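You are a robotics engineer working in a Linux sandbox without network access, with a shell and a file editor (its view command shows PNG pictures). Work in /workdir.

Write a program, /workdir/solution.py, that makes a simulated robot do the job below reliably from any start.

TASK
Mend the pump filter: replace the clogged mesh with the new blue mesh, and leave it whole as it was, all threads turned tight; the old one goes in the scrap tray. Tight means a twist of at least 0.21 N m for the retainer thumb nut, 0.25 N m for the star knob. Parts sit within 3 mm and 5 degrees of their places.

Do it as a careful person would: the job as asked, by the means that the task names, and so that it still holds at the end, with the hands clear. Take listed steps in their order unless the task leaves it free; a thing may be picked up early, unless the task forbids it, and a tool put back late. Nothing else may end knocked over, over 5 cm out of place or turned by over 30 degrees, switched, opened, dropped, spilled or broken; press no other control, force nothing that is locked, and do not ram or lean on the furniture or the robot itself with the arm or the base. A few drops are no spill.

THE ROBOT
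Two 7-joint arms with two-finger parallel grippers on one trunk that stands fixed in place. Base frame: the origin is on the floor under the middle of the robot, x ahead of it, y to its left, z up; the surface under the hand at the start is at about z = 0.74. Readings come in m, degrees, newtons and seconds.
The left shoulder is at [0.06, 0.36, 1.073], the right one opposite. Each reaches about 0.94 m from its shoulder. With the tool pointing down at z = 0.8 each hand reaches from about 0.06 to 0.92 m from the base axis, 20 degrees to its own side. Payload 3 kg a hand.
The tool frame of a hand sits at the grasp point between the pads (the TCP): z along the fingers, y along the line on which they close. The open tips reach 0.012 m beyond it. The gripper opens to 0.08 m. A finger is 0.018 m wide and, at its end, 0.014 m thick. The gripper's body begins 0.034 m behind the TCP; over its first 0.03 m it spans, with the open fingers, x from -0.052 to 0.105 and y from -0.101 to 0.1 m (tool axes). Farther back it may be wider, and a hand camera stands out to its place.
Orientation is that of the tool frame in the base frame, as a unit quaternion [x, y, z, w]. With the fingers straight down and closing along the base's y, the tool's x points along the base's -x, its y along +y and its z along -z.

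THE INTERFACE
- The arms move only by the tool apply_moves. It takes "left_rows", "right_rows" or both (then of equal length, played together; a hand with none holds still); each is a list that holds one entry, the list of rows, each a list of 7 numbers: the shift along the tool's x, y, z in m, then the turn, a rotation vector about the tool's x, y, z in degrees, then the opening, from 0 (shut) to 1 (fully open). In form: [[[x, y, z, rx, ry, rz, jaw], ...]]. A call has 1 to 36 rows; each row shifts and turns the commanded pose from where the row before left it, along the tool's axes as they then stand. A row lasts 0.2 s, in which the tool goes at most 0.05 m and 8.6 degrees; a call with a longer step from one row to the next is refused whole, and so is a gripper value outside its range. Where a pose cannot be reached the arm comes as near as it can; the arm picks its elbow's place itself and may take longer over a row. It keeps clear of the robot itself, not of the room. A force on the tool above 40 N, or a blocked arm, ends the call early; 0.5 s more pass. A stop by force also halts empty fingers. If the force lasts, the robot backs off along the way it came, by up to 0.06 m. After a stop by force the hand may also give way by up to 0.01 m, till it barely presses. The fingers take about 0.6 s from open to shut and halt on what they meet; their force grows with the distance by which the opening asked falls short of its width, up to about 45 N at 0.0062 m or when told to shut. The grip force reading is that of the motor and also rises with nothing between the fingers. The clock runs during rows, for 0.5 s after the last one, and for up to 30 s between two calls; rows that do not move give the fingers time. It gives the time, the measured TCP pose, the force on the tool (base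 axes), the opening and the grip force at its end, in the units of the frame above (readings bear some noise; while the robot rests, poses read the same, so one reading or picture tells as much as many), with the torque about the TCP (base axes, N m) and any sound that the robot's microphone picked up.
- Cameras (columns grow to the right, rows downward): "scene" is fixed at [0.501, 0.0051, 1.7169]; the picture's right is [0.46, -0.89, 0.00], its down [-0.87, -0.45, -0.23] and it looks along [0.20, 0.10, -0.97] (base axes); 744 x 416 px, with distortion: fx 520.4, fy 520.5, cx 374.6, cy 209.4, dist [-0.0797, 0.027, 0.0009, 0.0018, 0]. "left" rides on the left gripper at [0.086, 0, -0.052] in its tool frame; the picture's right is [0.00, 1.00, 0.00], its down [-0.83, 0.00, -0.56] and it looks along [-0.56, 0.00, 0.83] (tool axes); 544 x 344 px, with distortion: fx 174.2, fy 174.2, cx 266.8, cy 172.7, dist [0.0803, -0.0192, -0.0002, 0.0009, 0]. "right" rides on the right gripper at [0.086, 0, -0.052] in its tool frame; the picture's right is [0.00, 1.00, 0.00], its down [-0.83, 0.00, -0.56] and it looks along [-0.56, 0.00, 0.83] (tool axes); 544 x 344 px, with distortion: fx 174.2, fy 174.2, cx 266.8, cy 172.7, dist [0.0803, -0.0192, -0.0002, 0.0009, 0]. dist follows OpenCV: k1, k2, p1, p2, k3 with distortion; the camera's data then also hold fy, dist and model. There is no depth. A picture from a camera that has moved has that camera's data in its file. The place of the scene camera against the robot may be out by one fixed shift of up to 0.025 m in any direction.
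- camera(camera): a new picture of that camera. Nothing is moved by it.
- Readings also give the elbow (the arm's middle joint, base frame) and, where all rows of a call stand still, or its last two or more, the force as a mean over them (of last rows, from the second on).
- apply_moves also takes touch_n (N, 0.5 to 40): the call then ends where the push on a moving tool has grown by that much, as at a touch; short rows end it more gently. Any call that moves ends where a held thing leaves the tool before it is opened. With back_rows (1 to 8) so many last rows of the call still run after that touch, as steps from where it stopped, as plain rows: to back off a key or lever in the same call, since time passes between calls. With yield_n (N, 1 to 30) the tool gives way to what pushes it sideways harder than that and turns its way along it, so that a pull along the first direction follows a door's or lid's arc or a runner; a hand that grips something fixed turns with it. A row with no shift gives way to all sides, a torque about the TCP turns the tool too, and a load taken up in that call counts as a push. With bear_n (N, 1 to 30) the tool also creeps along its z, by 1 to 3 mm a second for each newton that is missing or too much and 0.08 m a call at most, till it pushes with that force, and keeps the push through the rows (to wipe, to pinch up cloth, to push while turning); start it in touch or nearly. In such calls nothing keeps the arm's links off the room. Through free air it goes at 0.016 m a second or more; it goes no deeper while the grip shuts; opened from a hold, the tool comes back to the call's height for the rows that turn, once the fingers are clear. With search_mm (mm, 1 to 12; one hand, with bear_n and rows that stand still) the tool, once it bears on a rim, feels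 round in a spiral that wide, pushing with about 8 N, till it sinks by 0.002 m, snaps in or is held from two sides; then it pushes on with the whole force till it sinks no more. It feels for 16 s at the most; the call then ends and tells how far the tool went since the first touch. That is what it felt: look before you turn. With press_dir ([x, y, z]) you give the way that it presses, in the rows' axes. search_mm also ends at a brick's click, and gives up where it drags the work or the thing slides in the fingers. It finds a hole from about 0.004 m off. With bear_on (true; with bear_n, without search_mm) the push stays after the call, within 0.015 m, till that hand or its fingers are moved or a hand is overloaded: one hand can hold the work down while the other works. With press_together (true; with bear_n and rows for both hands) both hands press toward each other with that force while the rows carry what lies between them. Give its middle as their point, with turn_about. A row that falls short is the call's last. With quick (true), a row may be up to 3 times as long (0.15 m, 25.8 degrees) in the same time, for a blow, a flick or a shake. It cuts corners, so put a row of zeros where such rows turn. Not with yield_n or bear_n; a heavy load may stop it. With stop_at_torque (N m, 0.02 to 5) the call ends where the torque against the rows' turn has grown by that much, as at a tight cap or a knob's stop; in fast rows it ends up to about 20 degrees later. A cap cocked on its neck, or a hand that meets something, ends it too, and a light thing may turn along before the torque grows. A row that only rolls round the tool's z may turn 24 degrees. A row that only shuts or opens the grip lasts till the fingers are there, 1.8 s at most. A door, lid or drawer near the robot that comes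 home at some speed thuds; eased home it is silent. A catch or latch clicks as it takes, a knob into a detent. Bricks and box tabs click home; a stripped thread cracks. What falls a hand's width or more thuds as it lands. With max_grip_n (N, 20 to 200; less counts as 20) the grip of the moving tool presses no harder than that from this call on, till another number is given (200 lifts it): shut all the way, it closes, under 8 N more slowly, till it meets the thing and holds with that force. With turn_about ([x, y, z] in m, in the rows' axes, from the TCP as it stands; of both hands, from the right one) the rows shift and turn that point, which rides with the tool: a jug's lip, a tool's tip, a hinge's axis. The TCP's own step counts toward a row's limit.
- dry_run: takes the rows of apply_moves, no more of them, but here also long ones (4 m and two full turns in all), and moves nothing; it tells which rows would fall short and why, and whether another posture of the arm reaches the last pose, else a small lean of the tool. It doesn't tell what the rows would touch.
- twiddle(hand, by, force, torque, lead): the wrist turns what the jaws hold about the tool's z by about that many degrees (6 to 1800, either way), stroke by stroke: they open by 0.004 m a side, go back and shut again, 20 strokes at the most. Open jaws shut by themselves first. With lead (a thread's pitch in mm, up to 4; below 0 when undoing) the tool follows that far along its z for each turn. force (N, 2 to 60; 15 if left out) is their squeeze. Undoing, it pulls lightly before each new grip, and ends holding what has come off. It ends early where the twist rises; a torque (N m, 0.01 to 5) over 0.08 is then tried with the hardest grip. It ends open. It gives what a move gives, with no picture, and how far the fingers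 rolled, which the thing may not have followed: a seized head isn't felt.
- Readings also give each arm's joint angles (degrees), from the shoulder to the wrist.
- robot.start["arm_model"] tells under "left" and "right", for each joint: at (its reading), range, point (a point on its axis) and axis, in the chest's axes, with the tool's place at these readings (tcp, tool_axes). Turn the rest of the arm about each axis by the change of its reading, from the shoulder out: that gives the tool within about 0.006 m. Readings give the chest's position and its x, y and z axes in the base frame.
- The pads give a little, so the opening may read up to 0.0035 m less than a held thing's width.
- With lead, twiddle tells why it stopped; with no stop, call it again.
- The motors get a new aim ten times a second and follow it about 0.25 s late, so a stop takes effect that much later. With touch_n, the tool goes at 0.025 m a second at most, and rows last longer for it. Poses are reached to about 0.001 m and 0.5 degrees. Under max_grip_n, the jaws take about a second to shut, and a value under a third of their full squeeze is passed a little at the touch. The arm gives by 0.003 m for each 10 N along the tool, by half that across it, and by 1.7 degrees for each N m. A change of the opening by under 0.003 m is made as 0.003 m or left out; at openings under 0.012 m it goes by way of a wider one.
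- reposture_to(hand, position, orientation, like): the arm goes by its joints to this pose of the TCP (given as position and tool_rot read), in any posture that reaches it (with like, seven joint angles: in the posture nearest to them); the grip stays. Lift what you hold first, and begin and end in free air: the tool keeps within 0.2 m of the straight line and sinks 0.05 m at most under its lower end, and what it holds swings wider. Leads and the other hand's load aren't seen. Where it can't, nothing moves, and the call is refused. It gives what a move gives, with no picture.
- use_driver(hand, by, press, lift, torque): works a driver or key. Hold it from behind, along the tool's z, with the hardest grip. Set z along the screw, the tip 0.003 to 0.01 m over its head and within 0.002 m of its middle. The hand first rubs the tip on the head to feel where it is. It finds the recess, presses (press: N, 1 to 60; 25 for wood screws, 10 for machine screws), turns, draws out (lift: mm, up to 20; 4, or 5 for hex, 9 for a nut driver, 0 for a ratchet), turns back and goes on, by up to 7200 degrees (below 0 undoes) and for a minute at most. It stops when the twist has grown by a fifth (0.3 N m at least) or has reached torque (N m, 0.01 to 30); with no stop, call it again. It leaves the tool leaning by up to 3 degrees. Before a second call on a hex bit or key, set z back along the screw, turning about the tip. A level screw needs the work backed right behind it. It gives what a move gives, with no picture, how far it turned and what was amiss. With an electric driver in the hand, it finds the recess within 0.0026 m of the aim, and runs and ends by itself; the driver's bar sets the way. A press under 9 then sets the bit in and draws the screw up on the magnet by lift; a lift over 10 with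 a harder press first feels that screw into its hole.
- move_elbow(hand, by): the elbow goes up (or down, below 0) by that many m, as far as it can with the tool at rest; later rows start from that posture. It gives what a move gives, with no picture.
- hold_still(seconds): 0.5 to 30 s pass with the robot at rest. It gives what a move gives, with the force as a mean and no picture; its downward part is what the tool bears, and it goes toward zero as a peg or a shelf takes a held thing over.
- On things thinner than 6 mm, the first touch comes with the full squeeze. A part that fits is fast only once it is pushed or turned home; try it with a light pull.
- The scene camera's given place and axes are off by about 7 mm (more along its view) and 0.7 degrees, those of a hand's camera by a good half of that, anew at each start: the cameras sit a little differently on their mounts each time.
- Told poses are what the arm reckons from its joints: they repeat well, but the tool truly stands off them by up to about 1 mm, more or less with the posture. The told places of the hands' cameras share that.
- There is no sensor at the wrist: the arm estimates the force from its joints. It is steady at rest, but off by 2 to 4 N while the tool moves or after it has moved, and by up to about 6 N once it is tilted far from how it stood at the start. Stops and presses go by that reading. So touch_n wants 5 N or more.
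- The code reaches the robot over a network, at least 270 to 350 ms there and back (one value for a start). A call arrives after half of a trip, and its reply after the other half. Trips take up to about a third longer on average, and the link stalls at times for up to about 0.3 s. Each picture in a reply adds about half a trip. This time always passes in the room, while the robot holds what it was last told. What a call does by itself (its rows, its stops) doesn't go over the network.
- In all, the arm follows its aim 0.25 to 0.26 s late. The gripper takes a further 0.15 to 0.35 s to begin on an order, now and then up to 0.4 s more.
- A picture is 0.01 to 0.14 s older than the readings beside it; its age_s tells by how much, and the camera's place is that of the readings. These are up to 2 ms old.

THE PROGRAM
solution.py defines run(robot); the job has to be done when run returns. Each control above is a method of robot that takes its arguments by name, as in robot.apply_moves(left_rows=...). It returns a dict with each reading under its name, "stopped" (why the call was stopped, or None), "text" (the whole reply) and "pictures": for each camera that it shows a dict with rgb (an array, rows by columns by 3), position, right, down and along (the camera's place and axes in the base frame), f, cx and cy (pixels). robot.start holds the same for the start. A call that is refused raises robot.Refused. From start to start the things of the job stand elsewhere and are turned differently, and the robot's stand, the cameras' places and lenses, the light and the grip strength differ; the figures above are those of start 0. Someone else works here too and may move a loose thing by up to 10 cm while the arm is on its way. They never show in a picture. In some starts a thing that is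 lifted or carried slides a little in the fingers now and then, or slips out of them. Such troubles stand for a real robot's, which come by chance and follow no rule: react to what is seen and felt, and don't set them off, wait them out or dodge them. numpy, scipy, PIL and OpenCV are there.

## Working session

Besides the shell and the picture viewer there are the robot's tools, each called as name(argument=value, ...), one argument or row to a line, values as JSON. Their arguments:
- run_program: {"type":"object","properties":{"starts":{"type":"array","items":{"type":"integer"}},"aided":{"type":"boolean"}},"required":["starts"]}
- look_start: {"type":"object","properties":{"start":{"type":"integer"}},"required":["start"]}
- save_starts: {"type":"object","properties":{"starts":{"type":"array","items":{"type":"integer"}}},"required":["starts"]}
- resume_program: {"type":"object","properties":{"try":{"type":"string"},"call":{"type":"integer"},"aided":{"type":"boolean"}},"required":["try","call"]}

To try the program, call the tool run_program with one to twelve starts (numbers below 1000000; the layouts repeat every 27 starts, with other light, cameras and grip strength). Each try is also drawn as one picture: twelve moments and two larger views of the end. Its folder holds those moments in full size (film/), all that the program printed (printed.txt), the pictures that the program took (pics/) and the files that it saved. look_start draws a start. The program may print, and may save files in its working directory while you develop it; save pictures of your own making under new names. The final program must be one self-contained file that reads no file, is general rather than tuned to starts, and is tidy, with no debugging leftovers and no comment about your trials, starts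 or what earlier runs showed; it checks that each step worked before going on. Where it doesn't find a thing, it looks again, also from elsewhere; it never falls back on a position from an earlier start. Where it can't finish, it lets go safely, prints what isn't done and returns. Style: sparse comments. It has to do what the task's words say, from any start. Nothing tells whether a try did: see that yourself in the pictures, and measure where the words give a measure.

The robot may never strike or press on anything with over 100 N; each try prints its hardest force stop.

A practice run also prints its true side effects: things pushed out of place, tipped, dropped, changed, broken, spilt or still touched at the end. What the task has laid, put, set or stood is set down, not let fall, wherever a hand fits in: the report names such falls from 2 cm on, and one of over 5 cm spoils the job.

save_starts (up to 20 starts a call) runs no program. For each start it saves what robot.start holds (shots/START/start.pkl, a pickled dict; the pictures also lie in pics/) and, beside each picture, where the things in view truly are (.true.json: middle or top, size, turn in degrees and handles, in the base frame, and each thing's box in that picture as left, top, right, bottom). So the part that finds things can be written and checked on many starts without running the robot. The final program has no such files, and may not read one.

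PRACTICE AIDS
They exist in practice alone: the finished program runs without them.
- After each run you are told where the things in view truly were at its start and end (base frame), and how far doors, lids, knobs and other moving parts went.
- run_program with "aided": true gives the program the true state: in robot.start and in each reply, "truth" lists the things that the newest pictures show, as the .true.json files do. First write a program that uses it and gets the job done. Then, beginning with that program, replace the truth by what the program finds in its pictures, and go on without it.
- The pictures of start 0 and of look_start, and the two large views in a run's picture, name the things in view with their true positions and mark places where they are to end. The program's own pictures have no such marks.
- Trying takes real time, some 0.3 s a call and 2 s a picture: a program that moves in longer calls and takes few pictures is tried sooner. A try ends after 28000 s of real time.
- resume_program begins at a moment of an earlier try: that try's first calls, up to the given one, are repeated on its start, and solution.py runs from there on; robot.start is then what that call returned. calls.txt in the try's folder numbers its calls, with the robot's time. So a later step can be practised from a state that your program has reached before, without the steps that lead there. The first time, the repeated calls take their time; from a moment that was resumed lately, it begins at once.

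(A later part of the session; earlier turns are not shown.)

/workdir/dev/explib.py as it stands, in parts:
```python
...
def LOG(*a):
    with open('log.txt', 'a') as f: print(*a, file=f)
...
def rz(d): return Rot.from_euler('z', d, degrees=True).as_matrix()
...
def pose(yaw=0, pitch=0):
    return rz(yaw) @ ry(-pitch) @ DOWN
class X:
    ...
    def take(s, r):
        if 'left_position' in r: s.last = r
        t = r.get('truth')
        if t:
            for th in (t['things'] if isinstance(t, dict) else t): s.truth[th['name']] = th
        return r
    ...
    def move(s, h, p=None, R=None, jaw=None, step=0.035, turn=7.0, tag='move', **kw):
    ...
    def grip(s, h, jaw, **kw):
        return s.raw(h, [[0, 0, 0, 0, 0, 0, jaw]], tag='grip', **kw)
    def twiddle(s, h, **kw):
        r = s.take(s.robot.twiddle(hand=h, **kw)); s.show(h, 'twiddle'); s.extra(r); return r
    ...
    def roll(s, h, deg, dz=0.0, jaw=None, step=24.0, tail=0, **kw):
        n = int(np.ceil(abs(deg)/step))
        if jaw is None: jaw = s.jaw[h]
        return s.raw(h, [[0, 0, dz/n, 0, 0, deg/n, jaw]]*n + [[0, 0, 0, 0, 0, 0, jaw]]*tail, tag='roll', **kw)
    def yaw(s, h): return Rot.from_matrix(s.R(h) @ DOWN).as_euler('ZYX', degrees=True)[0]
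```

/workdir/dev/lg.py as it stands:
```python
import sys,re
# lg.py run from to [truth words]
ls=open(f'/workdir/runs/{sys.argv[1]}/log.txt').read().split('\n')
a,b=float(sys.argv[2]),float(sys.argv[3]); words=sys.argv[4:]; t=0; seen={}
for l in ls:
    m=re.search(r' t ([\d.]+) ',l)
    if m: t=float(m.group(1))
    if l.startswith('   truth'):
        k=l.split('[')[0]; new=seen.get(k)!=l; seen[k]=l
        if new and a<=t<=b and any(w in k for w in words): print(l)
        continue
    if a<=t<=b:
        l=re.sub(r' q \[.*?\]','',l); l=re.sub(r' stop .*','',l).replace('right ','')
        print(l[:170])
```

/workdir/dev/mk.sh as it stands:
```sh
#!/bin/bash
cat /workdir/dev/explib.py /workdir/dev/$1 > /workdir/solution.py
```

View /workdir/tmp/a.png

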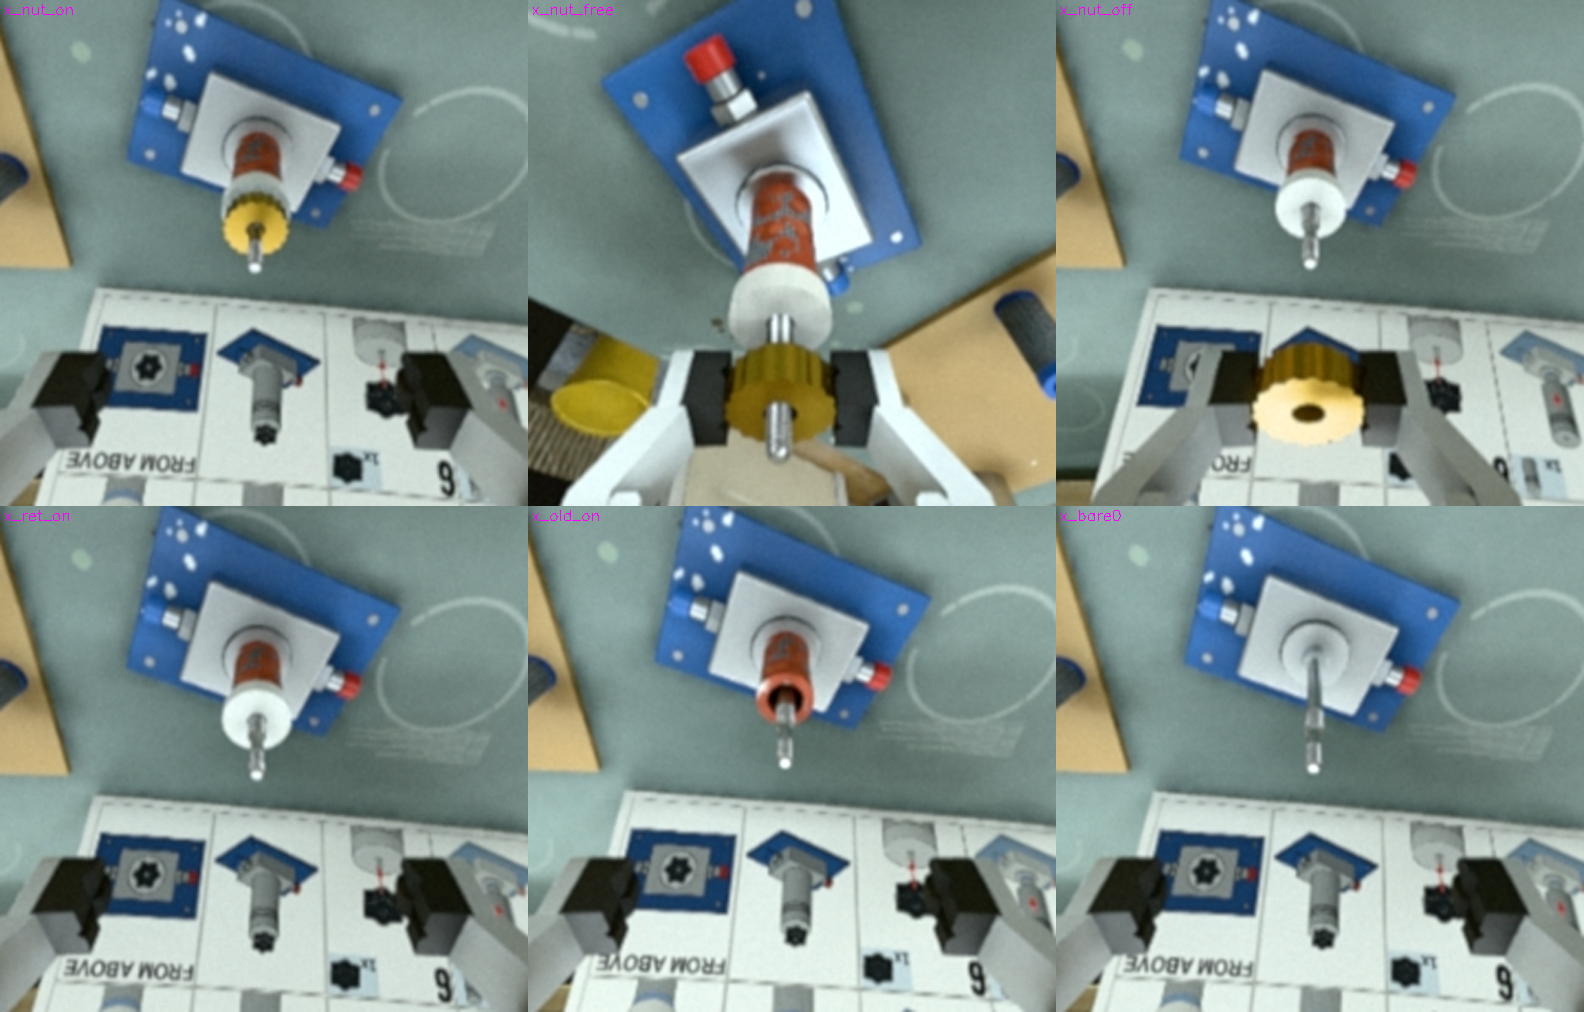

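View /workdir/tmp/b.png

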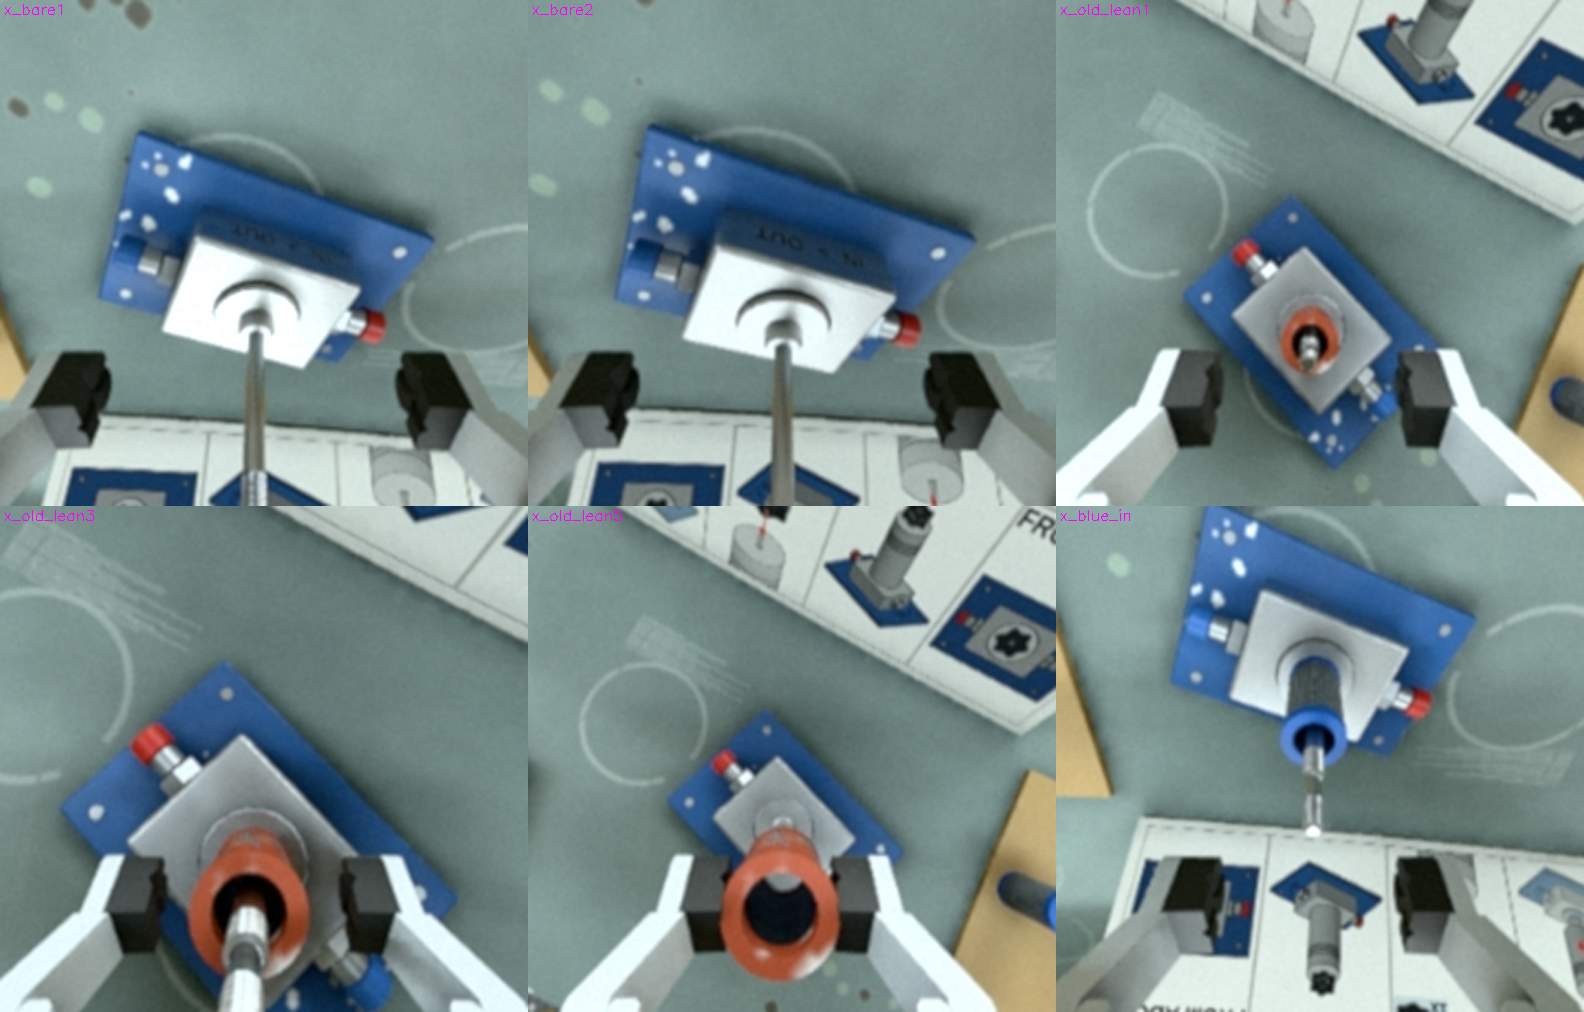

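```bash
cd /workdir; sed -i "s/    if a<=t<=b:/    if a<=t<=b and 'stops so far' not in l and 'changed by as much' not in l:/; s/l=re.sub(r' stop .\*','',l)/l=re.sub(r' stop None','',l); l=re.sub(r' stop .*',' STOP',l); l=l/" dev/lg.py; python3 dev/lg.py 006_start0 300 999 mesh retainer | cut -c1-160 | sed 's/  */ /g' | awk 'NR>8' | head -120
```

```text
[577] move t 315.7 p [ 0.7177 -0.0554 0.9319] rot [-155.2 42. -0.1] F [0.2, -0.3, 1.0] T [0.03, -0.05, 0.19] w 0.0515 g 0.1
[581] move t 318.3 p [ 0.7179 -0.0533 0.8725] rot [-155.2 42. -0.1] F [-0.9, -0.3, 0.4] T [0.18, -0.32, 0.1] w 0.0484 g 0.0
[584] move t 321.2 p [ 0.7189 -0.0553 0.8382] rot [-155.2 42. -0.1] F [-0.2, -0.7, 1.3] T [0.09, 0.14, 0.08] w 0.0484 g 0.0
[589] grip t 324.1 p [ 0.7187 -0.055 0.8383] rot [-155.2 42. -0.1] F [-0.5, -0.6, 1.1] T [0.09, 0.11, 0.04] w 0.027 g 22.7
[593] move t 326.1 p [ 0.7174 -0.0545 0.862 ] rot [-155.2 42. 0.2] F [-1.4, -0.4, 0.0] T [0.15, -0.07, 0.09] w 0.027 g 22.4
 truth clogged mesh [0.719, -0.054, 0.84] -110.0 0 [0.811, 0.869]
[601] move t 329.1 p [ 0.7176 -0.0543 0.9618] rot [-155.2 42. 0.2] F [-1.2, -0.5, -1.1] T [0.22, -0.22, -0.03] w 0.027 g 22.3
 truth clogged mesh [0.719, -0.054, 0.94] -110.0 0 [0.911, 0.969]
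[607] move left t 331.9 p [0.4336 0.4128 1.1038] rot [ 0. 0. -0.1] F [1.6, -1.4, 1.1] T [0.28, 0.29, 0.02] w 0.0799 g 0.1
[615] move t 334.6 p [0.6145 0.221 0.9638] rot [-133.6 42.4 0.2] F [-0.8, -1.3, 1.5] T [0.14, 0.03, -0.05] w 0.027 g 22.6
[619] move t 336.5 p [0.6134 0.2214 0.8122] rot [-133.9 41.7 -0.5] F [-0.7, -0.4, 1.1] T [0.23, 0.01, -0.01] w 0.027 g 22.6
 truth clogged mesh [0.614, 0.222, 0.79] -88.0 0 [0.76, 0.819]
[629] grip t 340.7 p [0.6145 0.2216 0.7951] rot [-133.3 41.9 0.3] F [-0.3, -0.6, 1.3] T [0.15, -0.03, 0.12] w 0.0481 g 0.0
[631] move t 342.7 p [0.614 0.2201 0.9524] rot [-133.8 42.3 -0.2] F [0.4, -1.0, 0.0] T [0.21, -0.09, 0.17] w 0.0481 g 0.1
 truth clogged mesh [0.615, 0.223, 0.773] -88.0 0 [0.744, 0.802]
[635] move t 346.7 p [ 0.72 -0.0517 0.96 ] rot [-133.7 0. -0.1] F [-2.8, 0.5, 0.4] T [-0.01, -0.39, -0.01] w 0.0799 g 0.1
[639] roll t 350.3 p [ 0.7202 -0.0533 0.9603] rot [0. 0.2 0.1] F [-2.0, 0.2, -0.9] T [-0.14, -0.14, -0.17] w 0.0799 g 0.0
[641] move t 351.4 p [ 0.72 -0.0546 0.9498] rot [ 0. 0. -0.3] F [-2.6, -1.1, 0.3] T [0.1, -0.23, 0.06] w 0.0799 g 0.1
[644] move t 353.5 p [ 0.6702 -0.0534 0.8608] rot [ 0. -0.2 -0.5] F [-2.0, 0.7, -0.7] T [-0.09, -0.02, -0.04] w 0.0799 g 0.1
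[648] move t 355.4 p [ 0.6716 -0.0535 0.8454] rot [-0.1 -4.5 0. ] F [-1.3, -0.2, 1.4] T [-0.03, -0.09, 0.04] w 0.0799 g 0.0 STOP
 >> stopped in row 2 (hand): the force on the tool passed its limit at 59 N (the readings are from after the stop); the commanded pose is now the measured one
[652] move t 357.5 p [ 0.6698 -0.0547 0.9496] rot [-0.1 0.2 0.2] F [-1.2, -0.8, -2.5] T [0.21, 0.06, -0.04] w 0.0799 g 0.1
[654] roll t 358.8 p [ 0.6699 -0.0545 0.9498] rot [-30. -0.3 -0.1] F [-0.6, -0.5, -0.5] T [0.1, -0.12, 0.02] w 0.0799 g 0.1
[656] move t 360.9 p [ 0.7514 -0.2335 0.9491] rot [-30. 0.6 0.3] F [-1.4, -1.2, -1.8] T [0.3, 0.0, -0.14] w 0.0799 g 0.0
[657] move t 362.3 p [ 0.751 -0.2344 0.9 ] rot [-30.1 0.3 0.2] F [-0.5, 0.1, -0.1] T [-0.11, -0.07, 0.05] w 0.0799 g 0.1
[659] move t 364.1 p [ 0.7516 -0.2341 0.8504] rot [-30.1 0.3 0.3] F [-2.1, -1.9, 0.3] T [0.24, -0.24, 0.01] w 0.0799 g 0.0
[662] move t 366.6 p [ 0.7512 -0.2342 0.8122] rot [-29.7 0.5 0.1] F [-2.2, -0.6, -0.2] T [0.22, -0.06, -0.15] w 0.05 g 0.0
[667] grip t 369.1 p [ 0.7512 -0.2345 0.8121] rot [-29.7 0.5 0.1] F [-2.3, -0.8, -0.3] T [0.19, -0.1, -0.19] w 0.0268 g 21.2
[672] move t 371.0 p [ 0.7501 -0.2333 0.9749] rot [-29.7 0.6 -0. ] F [-0.7, 0.0, -1.1] T [-0.02, 0.09, -0.01] w 0.0268 g 21.2
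 truth blue mesh [0.749, -0.233, 0.94] 110.0 0 [0.911, 0.969]
[675] roll t 372.9 p [ 0.7498 -0.2331 0.9752] rot [-0.5 0.1 0.3] F [-1.4, -0.1, -0.6] T [0.09, 0.04, -0.03] w 0.0268 g 21.5
[680] move t 374.9 p [ 0.7197 -0.0547 0.9743] rot [0.2 0.3 0. ] F [-0.5, -1.9, -0.8] T [0.17, -0.15, -0.04] w 0.0266 g 26.0
 truth blue mesh [0.719, -0.054, 0.939] 140.0 1 [0.91, 0.968]
[690] move t 380.2 p [ 0.7204 -0.0535 0.8805] rot [0.2 0.3 0. ] F [-2.9, 0.0, 0.0] T [0.08, -0.25, 0.0] w 0.0266 g 25.7
[693] move t 382.1 p [ 0.7199 -0.0539 0.8617] rot [0.2 0.3 0.1] F [-1.2, -1.1, -0.2] T [0.03, -0.13, 0.03] w 0.0266 g 25.5
 truth blue mesh [0.719, -0.054, 0.826] 140.0 1 [0.797, 0.856]
[696] grip t 384.1 p [ 0.7199 -0.0538 0.8617] rot [ 0.2 0.1 -0.5] F [-1.3, -1.0, 0.3] T [-0.06, -0.09, 0.02] w 0.0475 g 0.0
[697] move t 385.4 p [ 0.7199 -0.0546 0.9193] rot [ 0.2 0.1 -0.5] F [-1.6, -0.3, -1.7] T [0.09, -0.17, -0.13] w 0.0475 g 0.1
 truth blue mesh [0.72, -0.054, 0.816] 139.0 0 [0.787, 0.845]
[699] roll t 387.3 p [ 0.7199 -0.0544 0.9192] rot [-30.3 0.2 -0.3] F [-2.1, -0.7, -1.2] T [0.17, -0.1, -0.1] w 0.0475 g 0.1
[702] move t 390.2 p [ 0.7179 -0.3997 0.9513] rot [-29.5 0. 0.1] F [-3.0, 0.0, -0.6] T [0.13, -0.27, -0.12] w 0.0475 g 0.1
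[704] move t 392.0 p [ 0.7165 -0.3998 0.8244] rot [-29.7 0. 0. ] F [-3.1, -0.3, 0.0] T [0.02, -0.43, -0.01] w 0.0475 g 0.0
[707] move t 393.9 p [ 0.7158 -0.4006 0.7635] rot [-29.7 0. 0. ] F [-3.0, -0.6, 0.7] T [0.07, -0.25, -0.05] w 0.0475 g 0.1
[710] grip t 396.2 p [ 0.7156 -0.4006 0.7632] rot [-29.7 -0. -0.1] F [-2.8, -0.2, 0.3] T [-0.05, -0.21, -0.03] w 0.0292 g 22.6
[713] move t 398.1 p [ 0.7149 -0.3999 0.9307] rot [-29.7 0.1 -0.1] F [-1.4, -0.5, -0.9] T [0.16, -0.11, -0.06] w 0.0292 g 22.2
[715] roll t 399.4 p [ 0.7154 -0.3992 0.9309] rot [ 0. -0.2 0. ] F [-2.5, -0.2, -0.7] T [0.18, -0.22, 0.03] w 0.0292 g 22.3
[721] move t 402.4 p [ 0.7204 -0.0543 0.9294] rot [ 0.2 -0.1 0.1] F [-2.7, 0.0, -0.4] T [0.0, -0.34, 0.01] w 0.0292 g 22.0
 truth mesh retainer [0.72, -0.055, 0.919] -113.0 0 [0.914, 0.924]
[730] move t 407.6 p [ 0.7199 -0.0545 0.8612] rot [ 0.2 -0.2 0.1] F [-2.8, 1.4, -1.9] T [-0.2, -0.29, 0.05] w 0.0292 g 22.3
 truth mesh retainer [0.72, -0.055, 0.851] -113.0 0 [0.846, 0.856]
[734] grip t 409.7 p [ 0.7199 -0.0545 0.8613] rot [ 0.2 -0.2 0.1] F [-2.8, 1.4, -1.6] T [-0.2, -0.3, 0.05] w 0.0481 g 0.1
[736] move t 411.3 p [ 0.7209 -0.0544 0.9504] rot [ 0.2 -0.2 0.1] F [-2.4, -1.8, -1.0] T [0.2, -0.28, -0.14] w 0.0481 g 0.1
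 truth mesh retainer [0.72, -0.054, 0.85] -113.0 0 [0.845, 0.855]
[739] roll t 413.7 p [ 0.7209 -0.0541 0.95 ] rot [89.9 0.1 -0.2] F [-1.2, -0.6, -1.5] T [0.0, -0.07, 0.0] w 0.0481 g 0.0
[743] move t 416.6 p [ 0.6775 -0.3383 0.9507] rot [89.8 -0.3 0.2] F [-2.0, -0.9, -0.2] T [0.1, -0.09, -0.1] w 0.0481 g 0.0
[745] move t 418.3 p [ 0.6776 -0.3386 0.8205] rot [89.8 -0.1 0.2] F [-3.3, -0.9, -0.8] T [0.13, -0.03, -0.07] w 0.0441 g 0.0
[749] move t 420.1 p [ 0.6782 -0.3391 0.7601] rot [89.7 -0.1 0.2] F [-3.7, 0.3, 3.7] T [-0.01, -0.18, -0.07] w 0.0439 g 0.1
[757] grip t 422.3 p [ 0.6777 -0.3389 0.76 ] rot [89.9 -0.1 0.1] F [-1.7, 1.5, 2.2] T [-0.1, -0.19, -0.09] w 0.0268 g 22.6
[763] move t 424.2 p [ 0.6789 -0.3378 0.9294] rot [89.8 -0.2 0.2] F [-1.8, -1.4, -1.6] T [0.18, -0.1, -0.14] w 0.0268 g 22.4
[768] roll t 425.9 p [ 0.6792 -0.338 0.9297] rot [0.6 0.5 0. ] F [-1.7, -1.0, -2.7] T [0.14, -0.13, -0.14] w 0.0268 g 22.2
[774] move t 428.6 p [ 0.7221 -0.0542 0.9304] rot [-0.2 -0.1 0.2] F [-3.0, -2.0, -1.8] T [0.26, -0.3, -0.23] w 0.0268 g 22.5
 truth retainer thumb nut [0.722, -0.054, 0.925] -104.0 0 [0.918, 0.932]
[786] roll t 432.2 p [ 0.7223 -0.0548 0.9299] rot [-135.7 0.1 -0.1] F [-1.4, -1.5, -0.2] T [0.05, -0.01, -0.11] w 0.0268 g 22.8
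[789] move t 433.5 p [ 0.7194 -0.0534 0.9305] rot [-134.5 0.1 0.4] F [-1.0, -1.4, -0.5] T [0.2, -0.18, 0.01] w 0.0268 g 22.6
 truth mesh retainer [0.72, -0.055, 0.85] -113.0 0 [0.845, 0.855]
 truth retainer thumb nut [0.72, -0.054, 0.869] 121.0 0 [0.862, 0.876]
[820] raw t 443.4 p [ 0.7196 -0.0535 0.8737] rot [-54.4 -0.1 -0.1] F [-4.6, -2.0, 3.1] T [0.29, -0.23, -0.14] w 0.0268 g 22.5
 truth retainer thumb nut [0.72, -0.054, 0.868] -159.0 0 [0.861, 0.875]
[826] raw t 446.0 p [ 0.7196 -0.0535 0.8737] rot [-54.4 -0.1 -0.1] F [-3.4, -0.8, -0.4] T [0.33, -0.29, -0.14] w 0.0437 g 0.0
[830] roll t 449.4 p [ 0.7195 -0.0541 0.8709] rot [-142.3 0. 0. ] F [-1.3, -0.8, 0.5] T [0.16, -0.18, -0.16] w 0.0437 g 0.1
[832] move t 450.6 p [ 0.7207 -0.0535 0.8711] rot [-142.6 0. -0.1] F [-1.3, -1.1, 0.4] T [0.16, -0.13, -0.13] w 0.0437 g 0.1
[839] raw t 453.7 p [ 0.7204 -0.0537 0.8713] rot [-165.6 0.1 -0.1] F [-2.2, 0.9, 0.4] T [0.04, -0.34, -0.03] w 0.0266 g 22.6 STOP
 >> stopped in row 3 (hand): the torque grew by the amount asked; the commanded pose is now the measured one
 truth retainer thumb nut [0.72, -0.054, 0.868] 178.0 0 [0.861, 0.875]
[843] raw t 455.6 p [ 0.7204 -0.0537 0.8713] rot [-165.6 0.1 -0.1] F [-2.4, 0.9, -0.3] T [0.07, -0.32, -0.06] w 0.0437 g 0.0
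[844] roll t 457.1 p [ 0.7204 -0.0532 0.8713] rot [-123. 0.3 0.2] F [-1.0, -0.4, -1.7] T [0.11, -0.08, -0.11] w 0.0437 g 0.0
[846] move t 458.1 p [ 0.7196 -0.054 0.8711] rot [-123.5 -0.1 -0.2] F [-1.0, -0.9, -0.6] T [0.22, -0.12, -0.08] w 0.0437 g 0.0
[864] raw t 466.6 p [ 0.72 -0.0539 0.8697] rot [-43.5 -0.1 0.1] F [-3.8, -0.9, 4.9] T [-0.01, -0.17, -0.22] w 0.0274 g 22.0
 truth mesh retainer [0.72, -0.054, 0.85] -113.0 0 [0.845, 0.855]
 truth retainer thumb nut [0.72, -0.054, 0.867] -100.0 0 [0.86, 0.874]
[870] raw t 469.1 p [ 0.72 -0.0539 0.8697] rot [-43.5 -0.1 0.1] F [-1.0, 0.4, -0.3] T [-0.03, -0.17, -0.19] w 0.0443 g 0.1
[874] roll t 472.3 p [ 0.72 -0.0542 0.8668] rot [-142.6 -0.2 -0.1] F [-2.4, -1.0, 0.5] T [0.21, -0.13, -0.08] w 0.0443 g 0.0
[875] move t 473.4 p [ 0.72 -0.0542 0.8668] rot [-142.7 -0.2 -0.2] F [-2.4, -0.7, 0.0] T [0.17, -0.21, -0.03] w 0.0443 g 0.0
```

```bash
cd /workdir; python3 dev/lg.py 006_start4 0 999 mesh retainer bowl knob block | sed 's/  */ /g' | grep -B1 -E "truth|>>|^(bowl|knob|nut|ret) " | grep -v '^--' | sed 's/ T \[.*\] w/ w/' | cut -c1-150 | head -110
```

```text
[6] move t 6.0 p [ 0.707 -0.2403 1.0007] rot [-0. 0.2 -0.1] F [0.7, -2.3, 2.2] w 0.08 g 0.1
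 truth pump filter block [0.737, -0.12, 0.817] -63.0 0 [0.74, 0.894]
 truth blue mesh [0.803, -0.338, 0.777] -70.0 0 [0.748, 0.806]
 truth filter bowl [0.737, -0.12, 0.83] -63.0 0 [0.781, 0.88]
 truth star knob [0.737, -0.12, 0.889] -63.0 0 [0.88, 0.899]
[22] move t 20.9 p [ 0.7363 -0.1196 0.95 ] rot [-69.5 -0.2 -0.1] F [0.1, -0.4, 0.3] w 0.08 g 0.1
bowl (np.float64(0.06349762537183316), (np.float64(0.6848472825864076), np.float64(-0.541110253752206)), 0)
knob (np.float64(0.03607383785382251), (np.float64(0.7991875513514474), np.float64(-0.42997383785382254)), 90)
nut (np.float64(0.014590587176953069), (np.float64(0.6801370465245427), np.float64(-0.4512335956242944)), -60)
ret (np.float64(0.009132232855360242), (np.float64(0.7408398579534612), np.float64(-0.46307288127103635)), 15)
[176] move t 98.3 p [ 0.737 -0.1204 0.9078] rot [-145.8 -0.3 0.2] F [0.3, 0.4, 0.9] w 0.041 g 26.7
knob strokes 8
 truth pump filter block [0.737, -0.12, 0.817] -62.0 0 [0.74, 0.894]
 truth star knob [0.737, -0.12, 0.902] 177.0 0 [0.893, 0.912]
[188] move t 105.2 p [ 0.7374 -0.12 0.9498] rot [-0.8 -0.2 0.1] F [0.8, 1.3, 0.4] w 0.041 g 26.6
 truth star knob [0.738, -0.119, 0.944] -37.0 0 [0.935, 0.954]
[201] move t 112.5 p [ 0.7987 -0.4287 0.7775] rot [90.2 0. 0. ] F [-0.3, -1.9, 0.2] w 0.0409 g 25.8
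 truth star knob [0.799, -0.43, 0.758] 50.0 0 [0.748, 0.767]
[209] move t 117.8 p [ 0.7985 -0.4293 0.8029] rot [90. 0. 0.] F [0.6, -0.3, 2.5] w 0.0678 g 0.0
 truth star knob [0.799, -0.43, 0.757] 50.0 0 [0.748, 0.767]
[236] move t 136.6 p [ 0.737 -0.1202 1.0006] rot [0. 0. 0.1] F [1.7, -0.2, -0.6] w 0.0505 g 28.4
 truth filter bowl [0.738, -0.12, 0.946] -77.0 0 [0.897, 0.996]
 truth mesh retainer [0.737, -0.12, 0.85] -62.0 0 [0.845, 0.855]
 truth retainer thumb nut [0.737, -0.12, 0.862] -62.0 0 [0.855, 0.869]
 truth clogged mesh [0.737, -0.12, 0.816] -62.0 0 [0.787, 0.845]
[242] move t 139.6 p [ 0.7105 -0.3342 1.0003] rot [-0.2 0.1 0.1] F [1.1, -2.8, 3.3] w 0.0266 g 0.0 STOP
 >> heard: thud
 >> stopped in row 7 (hand): the held thing left the tool; the commanded pose is now the measured one
[248] move t 144.8 p [ 0.6855 -0.5403 0.8276] rot [-0.1 0. 0. ] F [-0.9, -1.2, 2.6] w 0.0 g 35.2
 truth blue mesh [0.91, -0.263, 0.754] 69.0 90 [0.737, 0.77]
 truth filter bowl [0.816, -0.33, 0.773] -137.0 89 [0.741, 0.806]
 truth star knob [0.754, -0.52, 0.757] -17.0 180 [0.748, 0.767]
[438] move t 245.9 p [ 0.7368 -0.1208 0.8812] rot [-143.6 0.4 0.3] F [-0.9, -1.9, 2.2] w 0.0268 g 27.3
nut strokes 8
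 truth retainer thumb nut [0.737, -0.12, 0.877] 141.0 0 [0.869, 0.884]
[454] move t 254.4 p [ 0.7367 -0.1203 0.9494] rot [-0.5 0.1 0.3] F [0.7, -2.0, 1.3] w 0.0268 g 27.1
 truth retainer thumb nut [0.737, -0.12, 0.944] -75.0 1 [0.937, 0.951]
[468] move t 261.2 p [ 0.6804 -0.451 0.777 ] rot [-60.3 -0.3 0. ] F [-0.9, -0.6, 1.5] w 0.0268 g 27.1
 truth filter bowl [0.816, -0.33, 0.773] -137.0 89 [0.74, 0.806]
 truth retainer thumb nut [0.68, -0.45, 0.756] -135.0 1 [0.749, 0.763]
[481] move t 266.5 p [ 0.6794 -0.4516 0.8018] rot [-60.3 -0.2 -0.1] F [1.1, 0.6, 0.4] w 0.068 g 0.0
 truth filter bowl [0.816, -0.33, 0.773] -137.0 89 [0.741, 0.806]
 truth retainer thumb nut [0.68, -0.451, 0.755] -135.0 0 [0.748, 0.762]
[506] move t 284.9 p [ 0.7364 -0.1201 0.8803] rot [-0.5 0.3 -0. ] F [-0.3, -1.1, 2.0] w 0.0291 g 23.1
 truth mesh retainer [0.736, -0.12, 0.869] -69.0 0 [0.864, 0.874]
[513] move t 287.9 p [ 0.7377 -0.1197 0.9499] rot [ 0. -0.1 -0.3] F [0.4, 0.4, 1.9] w 0.0291 g 22.9
 truth mesh retainer [0.738, -0.119, 0.939] -68.0 1 [0.934, 0.944]
[527] move t 294.4 p [ 0.7408 -0.4622 0.7793] rot [15.1 0.1 0.2] F [-1.7, -0.3, 3.0] w 0.0291 g 22.9
 truth mesh retainer [0.741, -0.463, 0.753] -53.0 0 [0.748, 0.758]
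[536] move t 299.4 p [ 0.7406 -0.464 0.8042] rot [15.1 0.2 0.3] F [-1.5, -2.1, 2.2] w 0.068 g 0.0
 truth star knob [0.759, -0.533, 0.757] -21.0 180 [0.748, 0.767]
[569] move t 323.4 p [ 0.7355 -0.1208 0.8619] rot [-160.7 41.7 -0. ] F [0.0, 0.1, 1.5] w 0.0274 g 21.8
 truth clogged mesh [0.736, -0.119, 0.84] -61.0 1 [0.81, 0.869]
[578] move t 326.2 p [ 0.7337 -0.121 0.962 ] rot [-160.4 42.2 0.1] F [0.6, 0.7, 1.7] w 0.0274 g 22.7
 truth clogged mesh [0.736, -0.12, 0.94] -61.0 0 [0.911, 0.969]
[594] move t 334.2 p [0.7593 0.1127 0.8124] rot [-145.9 42. 0.3] F [-1.2, -1.5, 0.3] w 0.0274 g 22.8
 truth clogged mesh [0.76, 0.114, 0.79] -46.0 1 [0.761, 0.819]
[604] move t 340.6 p [0.7587 0.1124 0.9525] rot [-146. 41.8 -0.2] F [-0.7, 1.6, 1.4] w 0.0483 g 0.0
 truth clogged mesh [0.76, 0.114, 0.773] -46.0 0 [0.744, 0.802]
[619] move t 352.6 p [ 0.689 -0.1191 0.8458] rot [-0.2 -4.2 0. ] F [0.3, -1.0, 1.9] w 0.08 g 0.0 STOP
 >> stopped in row 2 (hand): the force on the tool passed its limit at 54 N (the readings are from after the stop); the commanded pose is now the meas
[624] move t 357.0 p [ 0.8504 -0.2266 0.9501] rot [0. 0.2 0. ] F [-1.1, -0.7, 1.2] w 0.08 g 0.0
 >> hand out of reach, approached as far as the arm can: row 6 (row 6: the arm is stretched; short by 0.004 m and 0.0 degrees)
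[625] move t 358.0 p [ 0.8507 -0.227 0.9494] rot [0. 0.2 0. ] F [0.4, -0.1, 3.7] w 0.08 g 0.2
 >> hand out of reach, approached as far as the arm can: row 1 (row 1: the arm is stretched; short by 0.028 m and 0.0 degrees)
[628] move t 359.6 p [ 0.852 -0.2283 0.9464] rot [0. 0. 0.] F [-0.9, -0.8, 1.5] w 0.08 g 0.0
 >> hand out of reach, approached as far as the arm can: row 1 (row 1: the arm is stretched; short by 0.027 m and 0.0 degrees)
[631] move t 361.6 p [ 0.8539 -0.2311 0.9368] rot [ 0. -0.2 0. ] F [0.4, -0.3, 1.9] w 0.06 g 0.0
 >> hand out of reach, approached as far as the arm can: row 2 (row 2: the arm is stretched; short by 0.011 m and 0.0 degrees)
[636] move t 366.3 p [ 0.854 -0.2309 0.9373] rot [ 0. -0.2 0. ] F [-0.2, -1.6, 1.6] w 0.0 g 25.9
 >> hand out of reach, approached as far as the arm can: row 1 (row 1: the arm is stretched; short by 0.024 m and 0.0 degrees)
[678] move t 395.1 p [ 0.7379 -0.1206 0.9288] rot [0. 0. 0.2] F [0.1, -1.1, 2.2] w 0.0289 g 22.2
 truth mesh retainer [0.738, -0.12, 0.916] -68.0 0 [0.911, 0.921]
[687] move t 400.0 p [ 0.7364 -0.1208 0.8612] rot [0. 0. 0.2] F [1.0, -0.5, 1.5] w 0.0289 g 21.5
 truth mesh retainer [0.737, -0.12, 0.845] -68.0 0 [0.84, 0.85]
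[693] move t 403.5 p [ 0.7368 -0.1201 0.9498] rot [0. 0. 0.2] F [-0.3, -2.2, 1.1] w 0.0479 g 0.1
 truth mesh retainer [0.737, -0.12, 0.801] -68.0 0 [0.796, 0.806]
[702] move t 412.1 p [ 0.68 -0.4509 0.761 ] rot [-59.5 0.3 -0. ] F [-0.9, -2.0, 1.9] w 0.0439 g 0.1 STOP
 >> stopped in row 2 (hand): the force on the tool passed its limit at 55 N (the readings are from after the stop); the commanded pose is now the meas
[720] move t 420.4 p [ 0.7353 -0.1197 0.9315] rot [0.1 0.2 0. ] F [-0.6, -0.7, 2.3] w 0.0268 g 23.0
 truth retainer thumb nut [0.735, -0.119, 0.925] -76.0 0 [0.918, 0.932]
[730] move t 425.0 p [ 0.7364 -0.1202 0.9295] rot [-134.8 -0. 0.1] F [-1.8, -1.1, 1.2] w 0.0268 g 23.9
 truth retainer thumb nut [0.737, -0.12, 0.869] 150.0 0 [0.862, 0.876]
[757] raw t 434.7 p [ 0.7368 -0.1202 0.8744] rot [-54.8 0.1 0.1] F [0.2, -1.0, 1.9] w 0.0268 g 23.2
 truth retainer thumb nut [0.737, -0.12, 0.868] -130.0 0 [0.861, 0.875]
[784] raw t 446.4 p [ 0.7365 -0.12 0.8723] rot [-70.9 0.1 0.2] F [-2.2, -2.9, 6.1] w 0.0268 g 23.1
 truth retainer thumb nut [0.737, -0.12, 0.867] -54.0 0 [0.86, 0.874]
[815] raw t 459.5 p [ 0.7363 -0.1191 0.8698] rot [-71.9 0.1 -0.2] F [-5.2, 1.1, 3.9] w 0.0268 g 21.6
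 truth retainer thumb nut [0.737, -0.12, 0.866] 32.0 0 [0.859, 0.874]
```

```bash
cd /workdir
cd dev && cat > e5.py <<'EOF'
def run(robot):
    x = X(robot); h = 'right'
    c = np.array(x.truth['star knob']['centre'])[:2]
    mode = int(round(c[0]*1000)) % 4
    mode = {720: 0, 690: 1, 737: 2, 708: 3, 729: 4, 734: 5}[int(round(c[0]*1000))]
    def st(tag):
        r = x.take(robot.camera(camera='right')); k, b = x.truth['star knob'], x.truth['pump filter block']
        LOG('@', tag, 'yaw %.1f' % x.yaw(h), 'Tz', x.last[h+'_wrist_torque'][2], 'knob', k['yaw'], 'block', b['yaw'], b['centre'][:2], 'g', x.last[h+'_finger_force'], x.last['stopped'] and 'STOP')
    ky = x.truth['star knob']['yaw']
    y0 = (ky + 30) % 60 + 30
    x.move(h, [*c, 0.95], pose(y0)); x.move(h, [*c, 0.893], pose(y0)); x.move(h, [*c, 0.893], pose(y0)); st('open')
    x.grip(h, 0.0, max_grip_n=200 if mode != 3 else 20); st('shut')
    if mode == 0:
        for i in range(14): x.roll(h, 1.5 if i < 8 else 5); st('tighten')
    if mode == 1:
        for i in range(10): x.roll(h, -2 if i < 6 else -8); st('undo')
        for i in range(16): x.roll(h, 8 if i < 3 else 3); st('redo')
    if mode == 2:
        for tq in (0.25, 0.35, 0.5):
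            x.roll(h, -90); st('undone')
            x.twiddle(h, by=200, force=25, torque=tq, lead=1.0); st(f'twiddle {tq}')
            x.move(h, [*c, 0.893], pose(y0)); x.grip(h, 0.0); st('shut')
    if mode in (3, 4, 5):
        for tq in (0.25, 0.35, 0.45):
            x.roll(h, -90); st('undone'); x.roll(h, 30); st('pre')
            x.roll(h, 100, step={3: 4, 4: 3, 5: 12}[mode], stop_at_torque=tq); st(f'stop {tq}')
EOF
./mk.sh e5.py
```

```text
(no output)
```

run_program(
  starts=[0,17,4,26,14,15],
  aided=true,
)

```text
start 0: the program ran to its end; ended at 33 s after 34 calls; force stops 0; side effects: fl knob is still touched; picture: runs/007_start0/film.png
truly, at the start (base frame, m): pump filter block middle [0.72, -0.054, 0.817], turned -112.0 degrees; blue mesh middle [0.751, -0.234, 0.777], turned 110.0 degrees; filter bowl middle [0.72, -0.054, 0.83], turned -112.0 degrees; star knob middle [0.72, -0.054, 0.889], turned -112.0 degrees; scrap top [0.616, 0.223, 0.744], turned -82.0 degrees; scrap tray middle [0.616, 0.223, 0.752], turned -82.0 degrees; parts board middle [0.698, -0.339, 0.75], turned -92.0 degrees; white work shorts middle [0.694, 0.521, 0.773], its own corners (two of the hem, then the upper outer ends) [[0.648, 0.531, 0.741], [0.657, 0.402, 0.741], [0.761, 0.403, 0.746], [0.787, 0.551, 0.742]], the middle of its top edge [0.714, 0.445, 0.741], 18% lying open
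truly, at the end (base frame, m): pump filter block middle [0.721, -0.053, 0.817], turned -122.0 degrees; blue mesh middle [0.751, -0.234, 0.777], turned 110.0 degrees; filter bowl middle [0.721, -0.053, 0.83], turned -122.0 degrees; star knob middle [0.721, -0.053, 0.889], turned -153.0 degrees; scrap top [0.616, 0.223, 0.744], turned -82.0 degrees; pump filter leaflet middle [0.986, -0.001, 0.873], turned -96.0 degrees; scrap tray middle [0.616, 0.223, 0.752], turned -82.0 degrees; parts board middle [0.698, -0.339, 0.75], turned -92.0 degrees; white work shorts middle [0.694, 0.521, 0.773], its own corners (two of the hem, then the upper outer ends) [[0.648, 0.531, 0.741], [0.657, 0.402, 0.741], [0.761, 0.403, 0.746], [0.787, 0.551, 0.742]], the middle of its top edge [0.714, 0.445, 0.741], 18% lying open

start 17: the program ran to its end; ended at 48 s after 58 calls; force stops 0; side effects: fl knob is still touched; picture: runs/007_start17/film.png
truly, at the start (base frame, m): pump filter block middle [0.69, -0.078, 0.817], turned -54.0 degrees; blue mesh middle [0.664, -0.235, 0.777], turned -29.0 degrees; filter bowl middle [0.69, -0.078, 0.83], turned -54.0 degrees; star knob middle [0.69, -0.078, 0.889], turned -54.0 degrees; scrap top [0.647, 0.219, 0.744], turned -101.0 degrees; scrap tray middle [0.647, 0.219, 0.752], turned -101.0 degrees; parts board middle [0.708, -0.363, 0.75], turned -96.0 degrees; white work shorts middle [0.694, 0.521, 0.773], its own corners (two of the hem, then the upper outer ends) [[0.648, 0.531, 0.741], [0.657, 0.402, 0.741], [0.761, 0.403, 0.746], [0.787, 0.551, 0.742]], the middle of its top edge [0.714, 0.445, 0.741], 18% lying open; folded work shorts middle [0.7, 0.319, 0.658], turned -89.0 degrees; folded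 work shorts middle [0.695, 0.313, 0.642], turned -91.0 degrees
truly, at the end (base frame, m): pump filter block middle [0.691, -0.077, 0.817], turned -60.0 degrees; blue mesh middle [0.664, -0.235, 0.777], turned -29.0 degrees; filter bowl middle [0.691, -0.077, 0.83], turned -60.0 degrees; star knob middle [0.691, -0.077, 0.889], turned -73.0 degrees; scrap top [0.647, 0.219, 0.744], turned -101.0 degrees; pump filter leaflet middle [0.962, 0.022, 0.873], turned -90.0 degrees; scrap tray middle [0.647, 0.219, 0.752], turned -101.0 degrees; parts board middle [0.708, -0.363, 0.75], turned -96.0 degrees; white work shorts middle [0.694, 0.521, 0.773], its own corners (two of the hem, then the upper outer ends) [[0.648, 0.531, 0.741], [0.657, 0.402, 0.741], [0.761, 0.403, 0.746], [0.787, 0.551, 0.742]], the middle of its top edge [0.714, 0.445, 0.741], 18% lying open; folded work shorts middle [0.7, 0.319, 0.658], turned -89.0 degrees; keeper rail middle [0.678, -0.072, 0.472], turned -90.0 degrees; folded work shorts middle [0.695, 0.313, 0.642], turned -91.0 degrees

start 4: the program ran to its end; ended at 78 s after 27 calls; force stops 0; side effects: fl bowl is still touched; fl knob is still touched; picture: runs/007_start4/film.png
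truly, at the start (base frame, m): pump filter block middle [0.737, -0.12, 0.817], turned -63.0 degrees; blue mesh middle [0.803, -0.338, 0.777], turned -70.0 degrees; filter bowl middle [0.737, -0.12, 0.83], turned -63.0 degrees; star knob middle [0.737, -0.12, 0.889], turned -63.0 degrees; scrap top [0.76, 0.114, 0.744], turned -107.0 degrees; scrap tray middle [0.76, 0.114, 0.752], turned -107.0 degrees; parts board middle [0.78, -0.446, 0.75], turned -87.0 degrees
truly, at the end (base frame, m): pump filter block middle [0.737, -0.12, 0.817], turned -93.0 degrees; blue mesh middle [0.803, -0.338, 0.777], turned -70.0 degrees; filter bowl middle [0.737, -0.12, 0.83], turned -93.0 degrees; star knob middle [0.737, -0.12, 0.889], turned -151.0 degrees; scrap top [0.76, 0.114, 0.744], turned -107.0 degrees; scrap tray middle [0.76, 0.114, 0.752], turned -107.0 degrees; pump filter leaflet middle [1.014, -0.044, 0.873], turned -96.0 degrees; parts board middle [0.78, -0.446, 0.75], turned -87.0 degrees; folded work shorts middle [0.75, 0.219, 0.658], turned -89.0 degrees; folded work shorts middle [0.745, 0.213, 0.642], turned -91.0 degrees; wiper bar middle [0.695, 0.0, 0.476], turned -90.0 degrees; rail thumb nut middle [0.635, -0.143, 0.467], turned -90.0 degrees; rail thumb nut middle [0.635, -0.083, 0.467], turned -90.0 degrees; parts board middle [0.75, -0.173, 0.46], turned -90.0 degrees; rail thumb nut middle [0.635, -0.203, 0.467], turned -90.0 degrees

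start 26: the program ran to its end; ended at 39 s after 24 calls; force stops 0; side effects: fl knob is still touched; picture: runs/007_start26/film.png
truly, at the start (base frame, m): pump filter block middle [0.708, -0.144, 0.817], turned -43.0 degrees; blue mesh middle [0.697, -0.296, 0.754], turned -4.0 degrees; filter bowl middle [0.708, -0.144, 0.83], turned -43.0 degrees; star knob middle [0.708, -0.144, 0.889], turned -43.0 degrees; scrap top [0.694, 0.112, 0.744], turned -81.0 degrees; parts board middle [0.713, -0.457, 0.75], turned -94.0 degrees; scrap tray middle [0.694, 0.112, 0.752], turned -81.0 degrees
truly, at the end (base frame, m): pump filter block middle [0.708, -0.144, 0.817], turned -43.0 degrees; blue mesh middle [0.697, -0.296, 0.754], turned -4.0 degrees; filter bowl middle [0.708, -0.144, 0.83], turned -43.0 degrees; star knob middle [0.708, -0.144, 0.889], turned -54.0 degrees; scrap top [0.694, 0.112, 0.744], turned -81.0 degrees; scrap tray middle [0.694, 0.112, 0.752], turned -81.0 degrees; pump filter leaflet middle [1.006, -0.276, 0.873], turned -93.0 degrees; parts board middle [0.713, -0.457, 0.75], turned -94.0 degrees; parts board middle [0.7, -0.172, 0.46], turned -90.0 degrees

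start 14: the program ran to its end; ended at 40 s after 24 calls; force stops 0; side effects: fl knob is still touched; picture: runs/007_start14/film.png
truly, at the start (base frame, m): pump filter block middle [0.729, -0.063, 0.817], turned -66.0 degrees; blue mesh middle [0.692, -0.372, 0.777], turned -167.0 degrees; filter bowl middle [0.729, -0.063, 0.83], turned -66.0 degrees; star knob middle [0.729, -0.063, 0.889], turned -66.0 degrees; scrap top [0.786, 0.178, 0.744], turned -84.0 degrees; scrap tray middle [0.786, 0.178, 0.752], turned -84.0 degrees; white work shorts middle [0.694, 0.471, 0.773], its own corners (two of the hem, then the upper outer ends) [[0.648, 0.481, 0.741], [0.657, 0.352, 0.741], [0.762, 0.352, 0.746], [0.787, 0.501, 0.742]], the middle of its top edge [0.714, 0.395, 0.741], 18% lying open; parts board middle [0.695, -0.427, 0.75], turned -93.0 degrees
truly, at the end (base frame, m): pump filter block middle [0.728, -0.062, 0.817], turned -66.0 degrees; blue mesh middle [0.692, -0.372, 0.777], turned -167.0 degrees; filter bowl middle [0.728, -0.062, 0.83], turned -66.0 degrees; star knob middle [0.728, -0.062, 0.889], turned -78.0 degrees; scrap top [0.786, 0.178, 0.744], turned -84.0 degrees; pump filter leaflet middle [0.983, -0.042, 0.873], turned -90.0 degrees; scrap tray middle [0.786, 0.178, 0.752], turned -84.0 degrees; parts board middle [0.695, -0.427, 0.75], turned -93.0 degrees; white work shorts middle [0.694, 0.471, 0.773], its own corners (two of the hem, then the upper outer ends) [[0.648, 0.481, 0.741], [0.657, 0.352, 0.741], [0.762, 0.352, 0.746], [0.787, 0.501, 0.742]], the middle of its top edge [0.714, 0.395, 0.741], 18% lying open; parts board middle [0.7, -0.123, 0.46], turned -90.0 degrees

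start 15: the program ran to its end; ended at 30 s after 24 calls; force stops 0; side effects: fl knob is still touched; picture: runs/007_start15/film.png
truly, at the start (base frame, m): pump filter block middle [0.734, -0.173, 0.817], turned -103.0 degrees; blue mesh middle [0.639, -0.336, 0.777], turned -20.0 degrees; filter bowl middle [0.734, -0.173, 0.83], turned -103.0 degrees; star knob middle [0.734, -0.173, 0.889], turned -103.0 degrees; scrap top [0.66, 0.201, 0.744], turned -72.0 degrees; scrap tray middle [0.66, 0.201, 0.752], turned -72.0 degrees; parts board middle [0.691, -0.43, 0.75], turned -88.0 degrees
truly, at the end (base frame, m): pump filter block middle [0.733, -0.173, 0.817], turned -104.0 degrees; blue mesh middle [0.639, -0.336, 0.777], turned -20.0 degrees; filter bowl middle [0.733, -0.173, 0.83], turned -104.0 degrees; star knob middle [0.733, -0.173, 0.889], turned -122.0 degrees; scrap top [0.66, 0.201, 0.744], turned -72.0 degrees; pump filter leaflet middle [1.017, -0.094, 0.873], turned -103.0 degrees; parts board middle [0.691, -0.43, 0.75], turned -88.0 degrees; scrap tray middle [0.66, 0.201, 0.752], turned -72.0 degrees; keeper rail middle [0.678, -0.123, 0.472], turned -90.0 degrees; keeper rail middle [0.635, -0.123, 0.472], turned -90.0 degrees; parts board middle [0.7, -0.123, 0.46], turned -90.0 degrees
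```

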